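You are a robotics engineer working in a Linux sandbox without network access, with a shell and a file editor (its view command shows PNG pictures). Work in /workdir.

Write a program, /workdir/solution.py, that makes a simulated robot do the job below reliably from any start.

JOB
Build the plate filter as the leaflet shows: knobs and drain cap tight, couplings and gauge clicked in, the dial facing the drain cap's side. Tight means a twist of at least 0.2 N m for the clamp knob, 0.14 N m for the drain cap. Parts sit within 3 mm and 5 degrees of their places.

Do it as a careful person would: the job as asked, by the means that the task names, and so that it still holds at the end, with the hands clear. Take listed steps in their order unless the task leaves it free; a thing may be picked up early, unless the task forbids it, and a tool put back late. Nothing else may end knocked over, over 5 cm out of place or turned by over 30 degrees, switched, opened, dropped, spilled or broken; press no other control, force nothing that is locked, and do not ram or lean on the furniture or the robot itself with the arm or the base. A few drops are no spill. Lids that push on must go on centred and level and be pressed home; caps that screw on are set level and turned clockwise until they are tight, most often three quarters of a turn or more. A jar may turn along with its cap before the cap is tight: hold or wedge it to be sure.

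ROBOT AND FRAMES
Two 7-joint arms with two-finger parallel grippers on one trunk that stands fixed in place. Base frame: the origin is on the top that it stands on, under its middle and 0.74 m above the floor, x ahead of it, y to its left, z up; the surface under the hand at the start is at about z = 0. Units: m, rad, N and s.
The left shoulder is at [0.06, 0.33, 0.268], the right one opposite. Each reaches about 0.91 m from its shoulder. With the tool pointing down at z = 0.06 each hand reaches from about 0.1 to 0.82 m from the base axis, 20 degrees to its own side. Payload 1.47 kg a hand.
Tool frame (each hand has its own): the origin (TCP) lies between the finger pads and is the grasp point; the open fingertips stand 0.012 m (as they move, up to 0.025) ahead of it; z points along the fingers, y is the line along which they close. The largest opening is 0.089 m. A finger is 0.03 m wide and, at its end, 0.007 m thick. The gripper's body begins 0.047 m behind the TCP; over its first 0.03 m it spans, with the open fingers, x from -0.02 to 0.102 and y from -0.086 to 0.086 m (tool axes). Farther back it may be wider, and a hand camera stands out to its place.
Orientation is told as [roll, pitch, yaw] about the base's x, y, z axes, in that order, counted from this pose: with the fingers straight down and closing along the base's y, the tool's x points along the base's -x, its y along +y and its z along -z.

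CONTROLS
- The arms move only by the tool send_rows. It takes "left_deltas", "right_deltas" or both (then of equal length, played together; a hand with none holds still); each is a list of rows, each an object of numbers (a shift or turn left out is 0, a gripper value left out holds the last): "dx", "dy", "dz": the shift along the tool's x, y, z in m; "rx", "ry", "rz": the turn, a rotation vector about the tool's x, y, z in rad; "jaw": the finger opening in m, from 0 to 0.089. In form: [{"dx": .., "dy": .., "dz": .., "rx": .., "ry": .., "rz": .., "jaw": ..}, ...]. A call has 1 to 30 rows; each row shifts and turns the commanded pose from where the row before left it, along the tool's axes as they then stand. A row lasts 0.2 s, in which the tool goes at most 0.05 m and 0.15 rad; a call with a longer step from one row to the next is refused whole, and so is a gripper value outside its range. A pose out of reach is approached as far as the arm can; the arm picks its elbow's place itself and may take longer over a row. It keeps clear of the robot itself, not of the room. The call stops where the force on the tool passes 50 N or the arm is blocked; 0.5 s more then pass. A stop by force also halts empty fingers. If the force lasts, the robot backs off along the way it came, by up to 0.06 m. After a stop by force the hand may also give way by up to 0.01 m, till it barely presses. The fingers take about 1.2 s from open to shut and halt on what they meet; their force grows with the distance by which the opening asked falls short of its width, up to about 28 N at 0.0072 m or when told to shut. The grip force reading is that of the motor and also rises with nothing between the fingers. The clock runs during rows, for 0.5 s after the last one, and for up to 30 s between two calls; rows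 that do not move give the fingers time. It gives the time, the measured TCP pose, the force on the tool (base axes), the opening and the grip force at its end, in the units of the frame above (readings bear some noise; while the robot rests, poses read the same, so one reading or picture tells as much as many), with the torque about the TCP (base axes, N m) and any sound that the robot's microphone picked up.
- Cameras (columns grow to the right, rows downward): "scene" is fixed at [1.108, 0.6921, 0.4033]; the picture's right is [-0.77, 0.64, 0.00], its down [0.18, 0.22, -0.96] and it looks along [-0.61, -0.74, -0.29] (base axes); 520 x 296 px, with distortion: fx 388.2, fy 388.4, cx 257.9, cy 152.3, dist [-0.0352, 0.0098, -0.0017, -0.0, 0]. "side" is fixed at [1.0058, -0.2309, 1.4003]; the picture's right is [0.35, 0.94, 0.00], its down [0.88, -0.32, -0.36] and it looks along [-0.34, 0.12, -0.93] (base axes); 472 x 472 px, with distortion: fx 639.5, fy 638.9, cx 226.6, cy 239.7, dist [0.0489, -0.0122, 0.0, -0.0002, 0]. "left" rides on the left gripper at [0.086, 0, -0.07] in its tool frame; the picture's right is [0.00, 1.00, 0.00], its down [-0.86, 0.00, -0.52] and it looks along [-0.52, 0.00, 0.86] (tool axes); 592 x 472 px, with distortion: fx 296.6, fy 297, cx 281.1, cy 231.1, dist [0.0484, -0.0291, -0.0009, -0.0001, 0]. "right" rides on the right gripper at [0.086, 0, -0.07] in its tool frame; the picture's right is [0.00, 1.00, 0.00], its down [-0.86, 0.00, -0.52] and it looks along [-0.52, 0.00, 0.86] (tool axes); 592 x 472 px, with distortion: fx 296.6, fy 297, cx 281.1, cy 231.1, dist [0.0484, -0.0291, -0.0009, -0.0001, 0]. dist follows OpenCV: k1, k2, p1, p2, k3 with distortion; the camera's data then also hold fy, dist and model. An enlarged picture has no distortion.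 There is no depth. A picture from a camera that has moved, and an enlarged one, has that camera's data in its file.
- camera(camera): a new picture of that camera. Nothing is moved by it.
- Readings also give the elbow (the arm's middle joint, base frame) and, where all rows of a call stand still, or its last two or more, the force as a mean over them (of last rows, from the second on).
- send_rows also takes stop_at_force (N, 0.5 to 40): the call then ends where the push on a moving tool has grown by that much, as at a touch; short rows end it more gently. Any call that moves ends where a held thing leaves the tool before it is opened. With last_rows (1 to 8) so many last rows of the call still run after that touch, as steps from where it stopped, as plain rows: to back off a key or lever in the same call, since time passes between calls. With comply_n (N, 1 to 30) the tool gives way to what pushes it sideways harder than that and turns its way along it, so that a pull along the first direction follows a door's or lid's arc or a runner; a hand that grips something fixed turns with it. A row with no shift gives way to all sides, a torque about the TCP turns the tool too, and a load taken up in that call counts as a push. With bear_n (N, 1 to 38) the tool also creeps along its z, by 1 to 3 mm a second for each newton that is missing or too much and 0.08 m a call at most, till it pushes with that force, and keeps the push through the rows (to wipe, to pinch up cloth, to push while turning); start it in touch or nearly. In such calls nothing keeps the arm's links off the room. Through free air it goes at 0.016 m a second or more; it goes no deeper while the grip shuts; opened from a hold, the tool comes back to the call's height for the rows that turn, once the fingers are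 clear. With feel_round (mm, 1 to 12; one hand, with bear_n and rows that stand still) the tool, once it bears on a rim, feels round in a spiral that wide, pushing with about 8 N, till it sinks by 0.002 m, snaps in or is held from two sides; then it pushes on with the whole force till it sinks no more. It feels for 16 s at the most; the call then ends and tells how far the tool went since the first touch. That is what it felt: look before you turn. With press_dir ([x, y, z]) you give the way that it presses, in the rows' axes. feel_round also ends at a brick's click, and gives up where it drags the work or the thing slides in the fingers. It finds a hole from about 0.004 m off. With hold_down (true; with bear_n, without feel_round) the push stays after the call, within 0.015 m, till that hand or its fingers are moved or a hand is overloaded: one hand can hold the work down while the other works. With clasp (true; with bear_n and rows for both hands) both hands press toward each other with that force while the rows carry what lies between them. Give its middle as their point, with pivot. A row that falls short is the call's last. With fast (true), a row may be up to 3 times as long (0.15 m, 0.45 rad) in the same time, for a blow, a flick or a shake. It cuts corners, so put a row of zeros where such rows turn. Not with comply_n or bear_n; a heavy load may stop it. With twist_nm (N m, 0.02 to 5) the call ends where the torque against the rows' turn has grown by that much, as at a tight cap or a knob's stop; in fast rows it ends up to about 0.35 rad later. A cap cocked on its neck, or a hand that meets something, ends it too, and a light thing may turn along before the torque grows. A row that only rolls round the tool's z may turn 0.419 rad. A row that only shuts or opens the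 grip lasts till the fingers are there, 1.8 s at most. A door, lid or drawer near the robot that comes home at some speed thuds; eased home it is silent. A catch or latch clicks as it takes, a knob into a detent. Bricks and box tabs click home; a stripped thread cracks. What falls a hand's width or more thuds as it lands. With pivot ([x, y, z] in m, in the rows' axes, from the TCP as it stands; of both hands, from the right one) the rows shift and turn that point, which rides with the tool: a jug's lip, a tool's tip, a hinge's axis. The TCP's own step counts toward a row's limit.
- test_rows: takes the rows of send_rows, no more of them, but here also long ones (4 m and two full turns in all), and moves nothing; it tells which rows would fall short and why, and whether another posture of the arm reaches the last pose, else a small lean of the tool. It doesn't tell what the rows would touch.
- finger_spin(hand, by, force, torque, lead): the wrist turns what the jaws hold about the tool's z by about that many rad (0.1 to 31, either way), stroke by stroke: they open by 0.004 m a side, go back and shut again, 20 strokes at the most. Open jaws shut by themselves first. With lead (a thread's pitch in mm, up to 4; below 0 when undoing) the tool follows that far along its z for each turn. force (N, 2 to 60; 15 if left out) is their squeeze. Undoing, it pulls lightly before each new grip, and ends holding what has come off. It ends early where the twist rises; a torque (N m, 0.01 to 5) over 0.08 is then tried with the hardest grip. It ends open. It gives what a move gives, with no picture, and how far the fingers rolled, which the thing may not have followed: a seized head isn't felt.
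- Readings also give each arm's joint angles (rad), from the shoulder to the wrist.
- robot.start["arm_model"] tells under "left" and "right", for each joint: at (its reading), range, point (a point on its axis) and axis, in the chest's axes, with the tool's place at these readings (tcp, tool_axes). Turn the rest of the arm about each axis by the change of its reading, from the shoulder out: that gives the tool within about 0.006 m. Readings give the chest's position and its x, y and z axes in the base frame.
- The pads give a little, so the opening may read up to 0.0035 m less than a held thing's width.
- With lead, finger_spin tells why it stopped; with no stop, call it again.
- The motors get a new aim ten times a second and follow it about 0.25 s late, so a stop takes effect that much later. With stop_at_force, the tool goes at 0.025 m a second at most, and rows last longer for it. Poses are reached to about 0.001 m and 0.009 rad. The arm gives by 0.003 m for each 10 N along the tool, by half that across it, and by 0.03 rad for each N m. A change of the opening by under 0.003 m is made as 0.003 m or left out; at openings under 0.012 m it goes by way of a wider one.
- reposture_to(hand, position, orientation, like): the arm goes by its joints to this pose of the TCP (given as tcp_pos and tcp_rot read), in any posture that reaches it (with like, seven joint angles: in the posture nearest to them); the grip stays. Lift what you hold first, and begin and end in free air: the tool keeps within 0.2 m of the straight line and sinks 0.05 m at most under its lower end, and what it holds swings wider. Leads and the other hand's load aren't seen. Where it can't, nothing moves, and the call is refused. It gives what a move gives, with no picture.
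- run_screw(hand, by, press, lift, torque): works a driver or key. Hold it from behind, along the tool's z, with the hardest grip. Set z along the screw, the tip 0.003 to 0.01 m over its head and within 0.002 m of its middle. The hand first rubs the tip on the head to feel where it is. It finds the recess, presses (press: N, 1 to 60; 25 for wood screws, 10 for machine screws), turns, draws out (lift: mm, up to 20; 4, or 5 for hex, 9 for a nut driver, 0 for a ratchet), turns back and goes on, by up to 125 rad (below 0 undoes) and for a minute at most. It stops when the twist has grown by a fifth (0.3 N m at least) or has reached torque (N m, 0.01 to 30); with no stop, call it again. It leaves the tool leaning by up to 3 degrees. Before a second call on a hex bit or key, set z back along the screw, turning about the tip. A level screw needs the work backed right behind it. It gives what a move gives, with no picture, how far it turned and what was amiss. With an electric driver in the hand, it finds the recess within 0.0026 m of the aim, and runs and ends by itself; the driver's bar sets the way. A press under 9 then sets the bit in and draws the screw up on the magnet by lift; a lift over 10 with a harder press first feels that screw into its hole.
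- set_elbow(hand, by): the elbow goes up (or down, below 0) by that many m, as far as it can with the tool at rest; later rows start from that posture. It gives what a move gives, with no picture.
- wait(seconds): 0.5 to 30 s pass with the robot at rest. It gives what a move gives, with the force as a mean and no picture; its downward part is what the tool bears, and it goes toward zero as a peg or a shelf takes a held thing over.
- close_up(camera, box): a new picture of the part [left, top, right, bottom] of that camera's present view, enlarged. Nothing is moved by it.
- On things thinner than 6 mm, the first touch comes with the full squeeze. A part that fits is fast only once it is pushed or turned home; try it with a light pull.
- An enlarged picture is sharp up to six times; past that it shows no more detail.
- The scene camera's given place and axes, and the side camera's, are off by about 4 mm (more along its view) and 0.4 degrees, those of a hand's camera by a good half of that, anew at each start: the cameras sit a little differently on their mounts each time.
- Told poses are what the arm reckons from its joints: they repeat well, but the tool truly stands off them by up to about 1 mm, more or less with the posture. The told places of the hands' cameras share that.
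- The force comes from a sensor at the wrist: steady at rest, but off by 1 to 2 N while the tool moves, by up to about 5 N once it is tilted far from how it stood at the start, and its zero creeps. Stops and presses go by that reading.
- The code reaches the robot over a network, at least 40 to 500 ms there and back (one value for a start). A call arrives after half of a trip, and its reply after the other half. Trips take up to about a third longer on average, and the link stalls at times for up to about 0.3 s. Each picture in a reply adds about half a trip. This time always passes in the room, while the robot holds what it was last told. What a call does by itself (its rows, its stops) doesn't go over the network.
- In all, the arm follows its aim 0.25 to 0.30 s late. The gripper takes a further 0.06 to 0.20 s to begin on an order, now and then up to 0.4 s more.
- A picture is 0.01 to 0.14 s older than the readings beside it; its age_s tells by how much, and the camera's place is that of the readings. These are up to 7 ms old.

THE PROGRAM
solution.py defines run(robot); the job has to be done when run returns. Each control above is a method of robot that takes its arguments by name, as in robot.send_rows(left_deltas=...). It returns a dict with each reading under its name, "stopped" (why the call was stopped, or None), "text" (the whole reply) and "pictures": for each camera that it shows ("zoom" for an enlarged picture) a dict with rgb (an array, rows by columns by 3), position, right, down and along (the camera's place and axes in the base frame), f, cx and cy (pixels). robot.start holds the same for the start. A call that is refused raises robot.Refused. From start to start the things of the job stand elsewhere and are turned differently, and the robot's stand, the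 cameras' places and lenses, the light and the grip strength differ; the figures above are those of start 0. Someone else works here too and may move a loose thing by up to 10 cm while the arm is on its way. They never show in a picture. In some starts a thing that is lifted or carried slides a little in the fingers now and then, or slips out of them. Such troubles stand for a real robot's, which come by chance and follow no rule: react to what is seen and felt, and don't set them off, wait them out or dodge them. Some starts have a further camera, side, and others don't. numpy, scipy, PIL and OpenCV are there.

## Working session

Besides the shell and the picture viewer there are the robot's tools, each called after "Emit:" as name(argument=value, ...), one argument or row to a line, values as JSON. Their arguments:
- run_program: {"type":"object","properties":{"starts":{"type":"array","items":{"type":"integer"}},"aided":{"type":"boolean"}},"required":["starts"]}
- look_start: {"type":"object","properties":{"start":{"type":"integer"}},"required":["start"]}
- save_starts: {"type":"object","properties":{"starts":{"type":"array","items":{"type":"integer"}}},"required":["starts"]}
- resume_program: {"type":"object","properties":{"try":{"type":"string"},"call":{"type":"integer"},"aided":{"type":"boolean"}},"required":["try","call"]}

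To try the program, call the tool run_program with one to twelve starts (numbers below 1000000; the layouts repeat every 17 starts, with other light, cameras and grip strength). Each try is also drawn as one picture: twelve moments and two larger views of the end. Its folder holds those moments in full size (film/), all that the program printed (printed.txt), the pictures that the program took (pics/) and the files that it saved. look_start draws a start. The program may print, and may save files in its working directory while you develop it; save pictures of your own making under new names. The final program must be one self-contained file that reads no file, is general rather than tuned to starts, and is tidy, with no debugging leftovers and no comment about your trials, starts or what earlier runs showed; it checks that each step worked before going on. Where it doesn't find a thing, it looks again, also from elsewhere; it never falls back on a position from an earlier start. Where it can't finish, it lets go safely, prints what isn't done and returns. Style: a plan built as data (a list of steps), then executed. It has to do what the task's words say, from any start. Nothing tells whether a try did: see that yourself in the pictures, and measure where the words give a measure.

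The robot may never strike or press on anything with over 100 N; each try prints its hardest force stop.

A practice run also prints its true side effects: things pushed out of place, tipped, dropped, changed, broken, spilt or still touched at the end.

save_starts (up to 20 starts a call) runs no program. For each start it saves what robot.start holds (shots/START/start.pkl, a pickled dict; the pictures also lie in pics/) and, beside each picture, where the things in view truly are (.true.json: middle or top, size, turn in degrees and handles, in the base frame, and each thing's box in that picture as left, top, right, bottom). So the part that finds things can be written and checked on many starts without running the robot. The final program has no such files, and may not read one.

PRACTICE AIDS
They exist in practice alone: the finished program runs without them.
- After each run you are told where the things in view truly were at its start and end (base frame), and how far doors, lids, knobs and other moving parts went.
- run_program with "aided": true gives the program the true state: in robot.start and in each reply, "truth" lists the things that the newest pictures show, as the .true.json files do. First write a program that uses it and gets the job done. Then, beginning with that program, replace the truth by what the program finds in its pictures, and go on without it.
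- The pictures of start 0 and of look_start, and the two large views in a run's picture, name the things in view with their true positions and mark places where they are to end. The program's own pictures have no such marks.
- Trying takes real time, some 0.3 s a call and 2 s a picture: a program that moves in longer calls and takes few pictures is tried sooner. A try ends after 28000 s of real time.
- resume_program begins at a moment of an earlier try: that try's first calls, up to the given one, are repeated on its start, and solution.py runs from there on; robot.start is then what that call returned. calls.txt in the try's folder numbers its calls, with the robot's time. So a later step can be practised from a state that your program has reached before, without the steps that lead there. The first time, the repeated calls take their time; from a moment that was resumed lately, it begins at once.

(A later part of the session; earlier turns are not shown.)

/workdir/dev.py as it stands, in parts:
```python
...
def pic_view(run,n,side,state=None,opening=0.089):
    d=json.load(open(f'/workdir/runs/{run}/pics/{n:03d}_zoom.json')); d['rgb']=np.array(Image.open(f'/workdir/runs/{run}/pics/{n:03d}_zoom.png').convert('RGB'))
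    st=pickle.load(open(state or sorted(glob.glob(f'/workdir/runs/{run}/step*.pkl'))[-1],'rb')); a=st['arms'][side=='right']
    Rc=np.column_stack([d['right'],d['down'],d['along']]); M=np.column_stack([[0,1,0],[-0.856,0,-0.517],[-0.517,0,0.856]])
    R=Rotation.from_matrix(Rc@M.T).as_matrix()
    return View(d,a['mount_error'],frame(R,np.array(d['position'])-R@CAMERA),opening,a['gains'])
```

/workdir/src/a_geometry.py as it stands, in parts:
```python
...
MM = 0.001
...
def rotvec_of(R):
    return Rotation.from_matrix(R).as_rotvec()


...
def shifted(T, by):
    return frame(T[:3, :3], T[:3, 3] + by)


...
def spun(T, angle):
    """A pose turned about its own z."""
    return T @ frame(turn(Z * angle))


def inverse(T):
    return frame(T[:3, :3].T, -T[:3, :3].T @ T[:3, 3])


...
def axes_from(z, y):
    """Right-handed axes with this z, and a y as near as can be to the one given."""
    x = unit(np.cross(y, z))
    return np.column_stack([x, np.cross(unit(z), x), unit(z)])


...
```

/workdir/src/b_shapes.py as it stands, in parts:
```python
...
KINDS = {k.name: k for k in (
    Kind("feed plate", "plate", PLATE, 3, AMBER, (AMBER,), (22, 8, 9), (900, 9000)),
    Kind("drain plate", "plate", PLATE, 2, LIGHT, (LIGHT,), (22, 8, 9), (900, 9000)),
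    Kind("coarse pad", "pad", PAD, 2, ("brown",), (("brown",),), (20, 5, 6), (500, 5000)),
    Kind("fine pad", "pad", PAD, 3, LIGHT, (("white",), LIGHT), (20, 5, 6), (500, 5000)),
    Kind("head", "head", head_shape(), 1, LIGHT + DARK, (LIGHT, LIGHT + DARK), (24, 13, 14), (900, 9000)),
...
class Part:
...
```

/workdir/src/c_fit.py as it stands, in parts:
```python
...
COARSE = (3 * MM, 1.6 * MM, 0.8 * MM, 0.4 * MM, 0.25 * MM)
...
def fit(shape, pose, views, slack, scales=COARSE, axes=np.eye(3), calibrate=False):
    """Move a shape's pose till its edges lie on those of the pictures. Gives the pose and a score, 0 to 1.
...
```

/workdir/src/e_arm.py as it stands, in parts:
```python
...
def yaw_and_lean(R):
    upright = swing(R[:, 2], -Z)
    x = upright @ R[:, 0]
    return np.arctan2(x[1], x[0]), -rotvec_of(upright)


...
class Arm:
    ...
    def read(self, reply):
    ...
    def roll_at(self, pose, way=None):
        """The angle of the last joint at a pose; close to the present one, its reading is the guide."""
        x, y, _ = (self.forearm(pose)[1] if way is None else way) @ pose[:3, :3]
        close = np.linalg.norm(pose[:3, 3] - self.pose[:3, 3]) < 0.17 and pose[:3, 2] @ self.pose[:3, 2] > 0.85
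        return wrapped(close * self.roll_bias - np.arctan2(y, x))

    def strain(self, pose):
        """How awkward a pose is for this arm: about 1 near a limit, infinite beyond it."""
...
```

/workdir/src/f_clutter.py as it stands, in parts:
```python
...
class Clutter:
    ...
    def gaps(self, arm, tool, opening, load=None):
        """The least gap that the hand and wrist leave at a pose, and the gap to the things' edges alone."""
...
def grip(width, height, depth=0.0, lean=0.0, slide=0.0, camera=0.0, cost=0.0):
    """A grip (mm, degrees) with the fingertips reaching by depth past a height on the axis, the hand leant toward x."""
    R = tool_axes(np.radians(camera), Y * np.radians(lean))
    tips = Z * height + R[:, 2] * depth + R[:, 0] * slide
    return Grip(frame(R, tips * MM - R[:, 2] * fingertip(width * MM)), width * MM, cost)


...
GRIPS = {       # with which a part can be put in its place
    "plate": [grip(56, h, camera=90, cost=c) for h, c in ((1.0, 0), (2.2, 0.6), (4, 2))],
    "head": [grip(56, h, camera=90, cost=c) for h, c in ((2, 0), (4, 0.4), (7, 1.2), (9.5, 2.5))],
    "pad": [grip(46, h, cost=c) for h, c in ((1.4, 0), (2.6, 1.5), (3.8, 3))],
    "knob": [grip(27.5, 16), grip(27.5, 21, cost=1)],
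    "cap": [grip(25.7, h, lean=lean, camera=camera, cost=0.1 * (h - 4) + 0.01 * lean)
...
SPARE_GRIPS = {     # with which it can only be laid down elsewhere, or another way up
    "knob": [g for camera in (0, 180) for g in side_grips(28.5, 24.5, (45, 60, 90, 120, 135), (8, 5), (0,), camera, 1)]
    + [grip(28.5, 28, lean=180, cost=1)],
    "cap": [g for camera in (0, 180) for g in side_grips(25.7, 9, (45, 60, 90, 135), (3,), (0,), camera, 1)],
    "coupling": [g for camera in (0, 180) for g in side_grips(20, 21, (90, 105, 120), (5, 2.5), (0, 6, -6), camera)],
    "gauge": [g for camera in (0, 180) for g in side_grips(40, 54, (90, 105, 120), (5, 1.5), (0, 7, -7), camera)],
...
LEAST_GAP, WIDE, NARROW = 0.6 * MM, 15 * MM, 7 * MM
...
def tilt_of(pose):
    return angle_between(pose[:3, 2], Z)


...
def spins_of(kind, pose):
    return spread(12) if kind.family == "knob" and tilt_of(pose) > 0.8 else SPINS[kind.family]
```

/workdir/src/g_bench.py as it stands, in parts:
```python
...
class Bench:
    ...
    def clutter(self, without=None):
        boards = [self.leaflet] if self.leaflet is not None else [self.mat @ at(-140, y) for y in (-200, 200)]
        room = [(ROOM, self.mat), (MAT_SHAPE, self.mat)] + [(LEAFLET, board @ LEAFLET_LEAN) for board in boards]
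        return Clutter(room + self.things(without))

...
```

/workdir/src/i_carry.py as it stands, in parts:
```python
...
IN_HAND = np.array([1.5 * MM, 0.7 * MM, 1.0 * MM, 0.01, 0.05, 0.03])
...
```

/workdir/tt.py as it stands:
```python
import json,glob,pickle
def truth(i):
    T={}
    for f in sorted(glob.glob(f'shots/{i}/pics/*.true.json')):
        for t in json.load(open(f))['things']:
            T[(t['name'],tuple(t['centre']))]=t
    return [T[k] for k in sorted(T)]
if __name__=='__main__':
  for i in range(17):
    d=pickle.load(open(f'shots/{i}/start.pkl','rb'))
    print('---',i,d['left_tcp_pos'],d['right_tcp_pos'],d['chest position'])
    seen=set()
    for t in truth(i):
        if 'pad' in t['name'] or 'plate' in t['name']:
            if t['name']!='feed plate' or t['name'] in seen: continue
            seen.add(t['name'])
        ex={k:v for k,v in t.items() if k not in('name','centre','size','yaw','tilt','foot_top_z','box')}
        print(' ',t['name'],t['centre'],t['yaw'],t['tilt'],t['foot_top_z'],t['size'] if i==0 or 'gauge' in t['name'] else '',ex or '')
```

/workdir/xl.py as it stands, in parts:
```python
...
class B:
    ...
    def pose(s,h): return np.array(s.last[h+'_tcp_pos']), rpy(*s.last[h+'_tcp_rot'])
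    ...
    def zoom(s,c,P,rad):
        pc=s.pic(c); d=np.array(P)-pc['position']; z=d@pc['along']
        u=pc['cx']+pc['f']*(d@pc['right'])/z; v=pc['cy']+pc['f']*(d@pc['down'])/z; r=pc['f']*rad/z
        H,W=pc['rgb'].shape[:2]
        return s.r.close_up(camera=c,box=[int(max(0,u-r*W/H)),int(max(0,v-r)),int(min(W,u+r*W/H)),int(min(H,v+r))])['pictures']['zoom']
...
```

View /tmp/m.png

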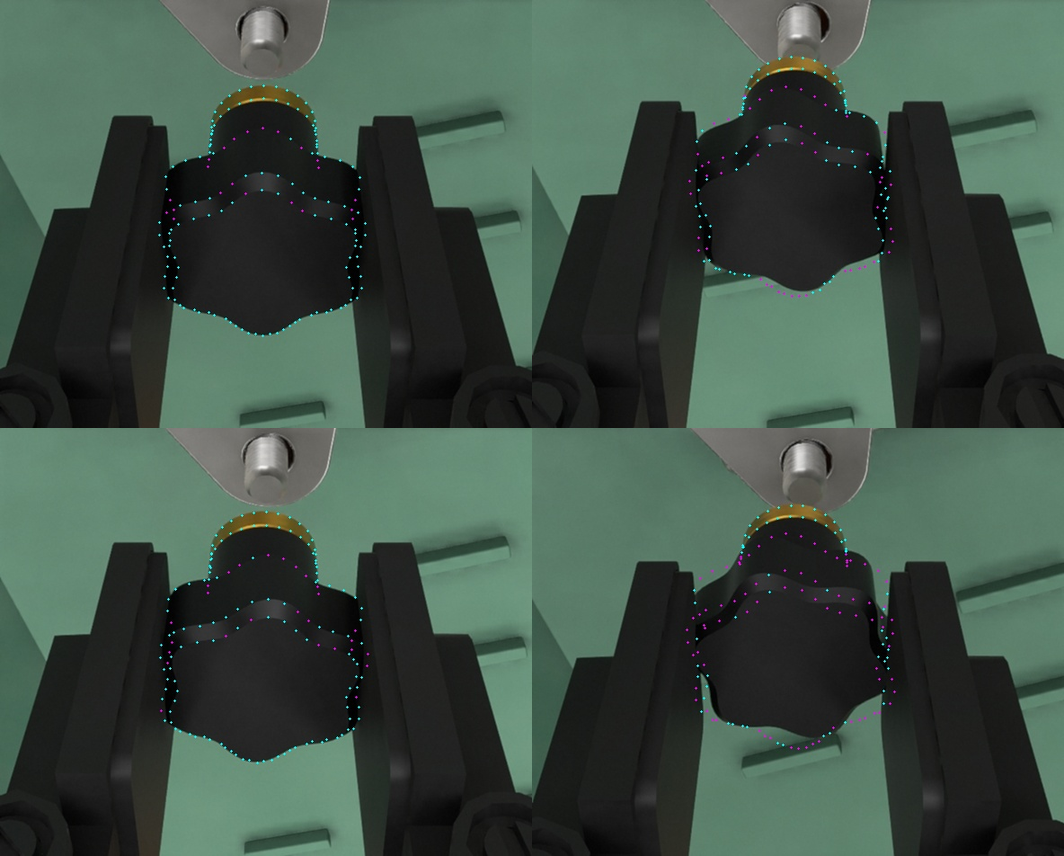

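```bash
cd /workdir/runs/032_start1; ls pics | head -5; ls pics | wc -l; cat > /tmp/a.py <<'E'
import json,glob,numpy as np,sys
np.set_printoptions(precision=1,suppress=True)
run=sys.argv[1]
calls=[l.split() for l in open(f'/workdir/runs/{run}/calls.txt') if l[0].isdigit()]
cu=[int(c[0]) for c in calls if c[3]=='close_up']
fs=sorted(glob.glob(f'/workdir/runs/{run}/pics/*zoom.json'))
print(len(cu),len(fs))
prev=None
for c,f in zip(cu,fs):
    d=json.load(open(f)); p=np.array(d['position'])*1000
    if prev and prev[0]==c-1: print(c,f[-13:],(p-prev[1]),d.get('age_s'),end=' | ')
    prev=(c,p)
print(); print(d.keys())
E
python /tmp/a.py 032_start1; python /tmp/a.py 032_start4
```

```text
000_left.json
000_left.png
000_right.json
000_right.png
000_scene.json
208
100 100
6 008_zoom.json [0. 0. 0.] 0.124 | 7 009_zoom.json [0. 0. 0.] 0.095 | 30 036_zoom.json [ 0.1 -0.2 -0.1] 0.115 | 34 041_zoom.json [0. 0. 0.] 0.094 | 38 045_zoom.json [ 0.1 -0.2  0. ] 0.095 | 67 082_zoom.json [ 0.   0.1 -0.1] 0.099 | 71 086_zoom.json [0. 0. 0.] 0.101 | 75 091_zoom.json [0.1 0.  0. ] 0.099 | 79 096_zoom.json [0.  0.1 0.1] 0.11 | 98 119_zoom.json [0.  0.  0.2] 0.115 | 126 152_zoom.json [-0.2  0.  -0.5] 0.108 | 154 184_zoom.json [0.1 0.  0.2] 0.112 | 179 212_zoom.json [0.1 0.  0.3] 0.107 | 210 245_zoom.json [0.1 0.  0. ] 0.108 | 237 275_zoom.json [0.2 0.  0.3] 0.113 | 260 299_zoom.json [0.1 0.  0.1] 0.116 | 286 327_zoom.json [0.  0.  0.1] 0.112 | 314 357_zoom.json [0.  0.  0.1] 0.109 | 341 385_zoom.json [0.1 0.  0.2] 0.098 | 369 415_zoom.json [ 0.1  0.  -0.1] 0.104 | 396 443_zoom.json [0.1 0.  0.1] 0.103 | 427 476_zoom.json [0. 0. 0.] 0.124 | 458 508_zoom.json [0. 0. 0.] 0.105 | 510 562_zoom.json [ 0.1 -0.1  0. ] 0.122 | 
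dict_keys(['position', 'right', 'down', 'along', 'f', 'cx', 'cy', 'age_s'])
79 79
5 007_zoom.json [ 0.   0.1 -0.2] 0.086 | 6 008_zoom.json [-0.1  0.   0.2] 0.11 | 26 030_zoom.json [0.1 0.1 0.2] 0.084 | 30 035_zoom.json [0. 0. 0.] 0.103 | 34 039_zoom.json [0.  0.  0.1] 0.102 | 66 076_zoom.json [-0.4  0.1  0.1] 0.101 | 70 080_zoom.json [ 0.2  0.  -0.1] 0.09 | 74 085_zoom.json [ 0.   0.1 -0.2] 0.108 | 78 089_zoom.json [-0.1  0.  -0.2] 0.107 | 82 094_zoom.json [-0.3  0.  -0.2] 0.113 | 86 098_zoom.json [0. 0. 0.] 0.113 | 90 103_zoom.json [ 0.1  0.  -0.1] 0.088 | 94 107_zoom.json [ 0.   0.2 -0.1] 0.103 | 100 114_zoom.json [0. 0. 0.] 0.082 | 104 119_zoom.json [0. 0. 0.] 0.105 | 108 123_zoom.json [0.1 0.1 0. ] 0.081 | 126 144_zoom.json [0.  0.1 0.2] 0.092 | 153 175_zoom.json [ 0.1  0.1 -0.1] 0.081 | 184 208_zoom.json [ 0.  -0.1 -0.1] 0.097 | 215 241_zoom.json [ 0.1  0.  -0.1] 0.099 | 253 282_zoom.json [ 0.  -0.1  0. ] 0.107 | 257 287_zoom.json [ 0.  -0.1  0. ] 0.106 | 262 292_zoom.json [ 0.   0.  -0.1] 0.114 | 281 313_zoom.json [0.1 0.1 0.1] 0.085 | 311 345_zoom.json [-0.1 -0.1 -0.1] 0.093 | 342 377_zoom.json [ 0.  -0.1  0. ] 0.085 | 397 435_zoom.json [0.1 0.  0.2] 0.101 | 427 466_zoom.json [0.1 0.  0. ] 0.095 | 458 498_zoom.json [0.  0.1 0.1] 0.086 | 
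dict_keys(['position', 'right', 'down', 'along', 'f', 'cx', 'cy', 'age_s'])
```

```bash
cd /workdir; cat > /tmp/a.py <<'E'
exec(open('/workdir/dev.py').read())
np.set_printoptions(precision=2,suppress=True)
ims=[]
for n in (442,561):
    v=pic_view('032_start1',n,'left','/workdir/runs/032_start1/step12.pkl',0.0276)
    print(n,v.tool[:3,3]*1000,yaw_and_lean(v.tool[:3,:3]),v.f,v.centre)
    K=KINDS['knob']
    for dx in (-3,-1.5,0,1.5,3):
        g=v.tool@inverse(GRIPS['knob'][0].tool); g=shifted(g,v.tool[:3,0]*dx*MM)
        p,s=fit(K.shape,g,[v],IN_HAND,COARSE[1:],axes_from(g[:3,2],v.tool[:3,1]))
        print('  ',dx,round(s,2),(inverse(v.tool)@p)[:3,3]*1000,np.degrees(rotvec_of((inverse(g)@p)[:3,:3])))
E
python /tmp/a.py
```

```text
442 [500.58 -72.2  193.53] (np.float64(1.3055601189987032), array([ 0.  ,  0.01, -0.  ])) 974.4 [297.8  30.1]
   -3 0.74 [-0.39  0.15 41.42] [0.02 0.12 0.04]
   -1.5 0.74 [-0.29  0.16 41.32] [0.02 0.11 0.03]
   0 0.74 [-0.21  0.15 41.23] [0.02 0.13 0.06]
   1.5 0.75 [-0.06  0.16 41.11] [0.02 0.08 0.07]
   3 0.74 [ 0.01  0.16 41.03] [0.02 0.09 0.07]
561 [498.64 -72.72 192.61] (np.float64(1.3012537506633541), array([ 0.  ,  0.01, -0.  ])) 974.4 [297.8  28.5]
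   -3 0.62 [-0.23  0.09 41.36] [-0.06 -0.12 -2.72]
   -1.5 0.65 [-0.01  0.1  41.12] [ 0.02 -0.05 -3.14]
   0 0.66 [ 0.12  0.1  40.98] [ 0.03 -0.04 -3.24]
   1.5 0.66 [ 0.22  0.09 40.86] [ 0.04 -0.02 -3.25]
   3 0.66 [ 0.39  0.1  40.72] [ 0.04 -0.06 -3.29]
```

```bash
cd /workdir; cat > off.py <<'E'
exec(open('/workdir/dev.py').read())
np.set_printoptions(precision=3,suppress=True,linewidth=200)
class FakeRobot:
    def __init__(s,n): s.start=pickle.load(open(f'/workdir/shots/{n}/start.pkl','rb'))
def bench_at(state,n=0):
    st=pickle.load(open('/workdir/runs/'+state,'rb')); b=Bench(FakeRobot(n))
    b.base,b.mat,b.leaflet=st['base'],st['mat'],st['leaflet']
    b.loose,b.built=([Part(KINDS[n],p,s) for n,p,s in st[key]] for key in('loose','built'))
    for a,d in zip(b.arms,st['arms']): vars(a).update(d); a.pose=a.aim=a.parking; a.roll_bias=0
    return b
def fp(T): return '(%.1f %.1f %.1f|t%.1f y%.1f)'%(*(T[:3,3]*1000),np.degrees(tilt_of(T)),np.degrees(np.arctan2(T[1,1],T[0,1]))-90)
def ft(T):
    yaw,lean=yaw_and_lean(T[:3,:3]); return '(%.1f %.1f %.1f|y%.2f l%.2f,%.2f)'%(*(T[:3,3]*1000),yaw,*lean[:2])
def fh(h): return '%s%s c%.2f g%.2f r%.1f o%.0f'%(h.arm.side[0],ft(h.tool),h.cost,h.grip.cost,h.arm.roll_at(h.tool),h.opening*1000)
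def fr(r): return r and ('ROUTE ' if r.final else 'DETOUR ')+r.part.kind.name+fp(r.part.pose)+' pick '+fh(r.pick)+' put '+fh(r.put)+' to '+fp(r.seat)+' cost %.2f'%r.cost
E
cat > /tmp/a.py <<'E'
exec(open('/workdir/off.py').read())
b=bench_at('032_start1/step13.pkl',1)
print('leaflet',fp(b.leaflet)); 
for p in b.loose: print(p.kind.name,fp(p.pose),p.middle)
k=[p for p in b.loose if p.kind.name=='knob'][0]; cl=b.clutter(k)
print(k.pose[:3,2])
for arm in b.arms:
  for g in GRIPS['knob']+SPARE_GRIPS['knob']:
    out=[]
    for s in spins_of(k.kind,k.pose):
        t=spun(k.pose,s)@g.tool; st=arm.strain(t)
        if np.isfinite(st): out.append('%.1f:%.1f/%.1f'%(s,st,cl.gaps(arm,t,g.width+NARROW)[0]*1000))
    print(arm.side,g.tool[:3,2],g.tool[:3,0].round(1),out)
E
python /tmp/a.py; ls runs/032_start1/film
```

```text
leaflet (293.9 11.7 0.0|t0.0 y2.7)
gauge (408.3 276.9 17.1|t89.5 y44.6) [0.44  0.309 0.017]
drain cap (573.8 305.0 11.1|t9.1 y4.5) [0.573 0.304 0.02 ]
knob (435.3 150.5 16.1|t75.5 y-250.5) [0.433 0.17  0.021]
red coupling (389.7 -49.6 19.3|t92.7 y-28.9) [ 0.408 -0.06   0.018]
blue coupling (381.0 147.2 19.7|t90.9 y-267.3) [0.38  0.168 0.019]
[-0.096  0.963  0.25 ]
left [ 0.  0. -1.] [ 1. -0.  0.] ['0.0:0.6/-25.4', '0.5:0.6/-24.5', '1.0:0.6/-24.9', '1.6:1.7/-19.3', '2.6:1.1/-19.9', '3.1:0.6/-25.4', '3.7:0.6/-24.5', '4.2:0.6/-24.9', '4.7:0.6/-24.4', '5.2:0.6/-25.3', '5.8:0.6/-25.3']
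left [ 0.  0. -1.] [ 1. -0.  0.] ['0.0:0.6/-24.8', '0.5:0.6/-25.2', '1.0:0.6/-25.0', '1.6:1.7/-21.7', '2.6:1.1/-21.7', '3.1:0.6/-24.8', '3.7:0.6/-25.2', '4.2:0.6/-25.0', '4.7:0.6/-25.7', '5.2:0.6/-25.4', '5.8:0.6/-25.4']
left [-0.707  0.    -0.707] [ 0.7 -0.  -0.7] ['1.0:0.5/-22.8', '1.6:1.1/-6.3', '2.1:1.5/-5.1', '2.6:0.2/-3.7', '3.1:0.3/-4.3', '3.7:0.5/-22.0']
left [-0.707  0.    -0.707] [ 0.7 -0.  -0.7] ['1.0:0.5/-21.8', '1.6:1.1/-6.3', '2.1:1.5/-5.1', '2.6:0.2/-2.9', '3.1:0.3/-3.7', '3.7:0.5/-20.9']
left [-0.866  0.    -0.5  ] [ 0.5 -0.  -0.9] ['1.0:0.5/-29.5', '1.6:1.4/-6.2', '2.1:1.6/-6.3', '2.6:0.1/-2.8', '3.1:0.3/-3.8', '3.7:0.6/-23.0']
left [-0.866  0.    -0.5  ] [ 0.5 -0.  -0.9] ['1.6:1.4/-6.2', '2.6:0.1/-2.8', '3.1:0.3/-3.9', '3.7:0.6/-21.9']
left [-1.  0. -0.] [ 0. -0. -1.] ['1.0:0.6/-77.2', '1.6:0.3/-8.7', '2.1:0.1/-4.5', '2.6:0.1/-2.6', '3.1:0.3/-4.0', '3.7:1.6/-24.5']
left [-1.  0. -0.] [ 0. -0. -1.] ['1.0:0.6/-79.4', '1.6:0.3/-8.3', '2.1:0.1/-7.1', '2.6:0.1/0.2', '3.1:0.3/-3.8', '3.7:1.7/-24.8']
left [-0.866  0.     0.5  ] [-0.5 -0.  -0.9] ['1.6:0.4/-16.2', '2.1:0.3/-5.6', '2.6:0.3/-22.3', '3.1:0.7/-15.9']
left [-0.866  0.     0.5  ] [-0.5 -0.  -0.9] ['1.6:0.4/-14.9', '2.1:0.3/-3.7', '2.6:0.3/-20.2', '3.1:0.8/-14.9']
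left [-0.707  0.     0.707] [-0.7 -0.  -0.7] ['1.6:0.6/-25.2', '2.1:0.4/-23.3', '2.6:0.4/-53.1', '3.1:1.2/-33.4']
left [-0.707  0.     0.707] [-0.7 -0.  -0.7] ['1.6:0.6/-24.3', '2.1:0.4/-24.7', '2.6:0.4/-53.5', '3.1:1.2/-32.4']
left [-0.707  0.    -0.707] [-0.7  0.   0.7] ['1.0:0.5/-22.8', '1.6:1.0/-6.3', '2.1:1.5/-5.1', '2.6:0.2/-3.7', '3.1:0.3/-4.3', '3.7:0.5/-22.0']
left [-0.707  0.    -0.707] [-0.7  0.   0.7] ['1.0:0.5/-21.8', '1.6:1.0/-6.3', '2.1:1.5/-5.1', '2.6:0.2/-2.9', '3.1:0.3/-3.7', '3.7:0.5/-20.9']
left [-0.866  0.    -0.5  ] [-0.5  0.   0.9] ['1.0:0.5/-29.5', '1.6:1.4/-6.2', '2.1:1.6/-6.3', '2.6:0.1/-2.8', '3.1:0.3/-3.8', '3.7:0.6/-23.0']
left [-0.866  0.    -0.5  ] [-0.5  0.   0.9] ['1.6:1.4/-6.2', '2.6:0.1/-2.8', '3.1:0.3/-3.9', '3.7:0.6/-21.9']
left [-1.  0. -0.] [-0.  0.  1.] ['1.0:0.6/-77.2', '1.6:1.0/-8.7', '2.1:1.5/-4.5', '2.6:0.2/-2.6', '3.1:0.3/-4.0', '3.7:1.7/-24.5']
left [-1.  0. -0.] [-0.  0.  1.] ['1.0:0.6/-79.4', '1.6:1.0/-8.3', '2.1:1.5/-7.1', '2.6:0.2/0.2', '3.1:0.3/-3.8', '3.7:1.8/-24.8']
left [-0.866  0.     0.5  ] [0.5 0.  0.9] ['1.6:1.5/-6.7', '2.6:0.7/-22.3', '3.1:0.7/-6.6']
left [-0.866  0.     0.5  ] [0.5 0.  0.9] ['1.6:1.5/-6.1', '2.6:0.7/-20.2', '3.1:0.8/-5.1']
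left [-0.707  0.     0.707] [0.7 0.  0.7] ['1.6:1.8/-15.3', '2.6:0.9/-53.1', '3.1:1.2/-33.4']
left [-0.707  0.     0.707] [0.7 0.  0.7] ['1.6:1.8/-14.4', '2.6:0.9/-53.5', '3.1:1.2/-32.4']
left [-0.  0.  1.] [-1. -0. -0.] []
right [ 0.  0. -1.] [ 1. -0.  0.] []
right [ 0.  0. -1.] [ 1. -0.  0.] []
right [-0.707  0.    -0.707] [ 0.7 -0.  -0.7] ['1.0:2.0/-55.4', '2.1:2.7/-5.1']
right [-0.707  0.    -0.707] [ 0.7 -0.  -0.7] ['1.0:2.0/-57.0', '2.1:2.7/-5.1']
right [-0.866  0.    -0.5  ] [ 0.5 -0.  -0.9] ['1.0:0.7/-73.9', '1.6:1.8/-6.2', '2.1:1.6/-6.3']
right [-0.866  0.    -0.5  ] [ 0.5 -0.  -0.9] ['1.0:0.7/-75.6', '1.6:1.8/-6.2', '2.1:1.6/-6.8']
right [-1.  0. -0.] [ 0. -0. -1.] ['1.0:0.6/-79.3', '1.6:0.8/-8.7', '2.1:1.8/-4.5', '2.6:0.2/-2.6']
right [-1.  0. -0.] [ 0. -0. -1.] ['1.0:0.6/-81.4', '1.6:0.8/-8.3', '2.1:1.7/-7.1', '2.6:0.2/0.2']
right [-0.866  0.     0.5  ] [-0.5 -0.  -0.9] ['1.6:0.9/-16.2', '2.1:1.8/-5.6', '2.6:0.3/-22.3', '3.1:0.7/-30.6']
right [-0.866  0.     0.5  ] [-0.5 -0.  -0.9] ['1.6:0.9/-14.9', '2.1:1.8/-3.7', '2.6:0.3/-20.2', '3.1:0.7/-29.3']
right [-0.707  0.     0.707] [-0.7 -0.  -0.7] ['1.6:0.6/-25.2', '2.1:0.6/-23.3', '2.6:0.4/-53.1', '3.1:0.6/-55.7']
right [-0.707  0.     0.707] [-0.7 -0.  -0.7] ['1.6:0.6/-24.3', '2.1:0.6/-24.7', '2.6:0.4/-53.5', '3.1:0.6/-53.2']
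right [-0.707  0.    -0.707] [-0.7  0.   0.7] ['1.0:1.4/-55.4', '1.6:0.9/-6.3', '2.1:1.4/-5.1']
right [-0.707  0.    -0.707] [-0.7  0.   0.7] ['1.0:1.5/-57.0', '1.6:0.9/-6.3', '2.1:1.4/-5.1']
right [-0.866  0.    -0.5  ] [-0.5  0.   0.9] ['1.0:0.6/-73.9', '1.6:0.3/-6.2', '2.1:0.2/-6.3']
right [-0.866  0.    -0.5  ] [-0.5  0.   0.9] ['1.0:0.6/-75.6', '1.6:0.3/-6.2', '2.1:0.2/-6.8']
right [-1.  0. -0.] [-0.  0.  1.] ['1.0:0.6/-79.3', '1.6:0.4/-8.7', '2.1:0.9/-4.5', '2.6:0.1/-2.6']
right [-1.  0. -0.] [-0.  0.  1.] ['1.0:0.6/-81.4', '1.6:0.4/-8.3', '2.1:0.8/-7.1', '2.6:0.1/0.2']
right [-0.866  0.     0.5  ] [0.5 0.  0.9] ['1.6:0.9/-6.7', '2.1:1.8/-4.7', '2.6:0.3/-22.3', '3.1:0.7/-30.6']
right [-0.866  0.     0.5  ] [0.5 0.  0.9] ['1.6:0.9/-6.1', '2.1:1.8/-3.7', '2.6:0.3/-20.2', '3.1:0.7/-29.3']
right [-0.707  0.     0.707] [0.7 0.  0.7] ['1.6:0.8/-15.3', '2.1:1.7/-3.6', '2.6:0.4/-53.1', '3.1:0.6/-55.7']
right [-0.707  0.     0.707] [0.7 0.  0.7] ['1.6:0.8/-14.4', '2.1:1.7/-3.8', '2.6:0.4/-53.5', '3.1:0.6/-53.2']
right [-0.  0.  1.] [-1. -0. -0.] []
00_0s.png
01_39s.png
02_76s.png
03_124s.png
04_182s.png
05_256s.png
06_320s.png
07_446s.png
08_614s.png
09_757s.png
10_884s.png
11_998s.png
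```

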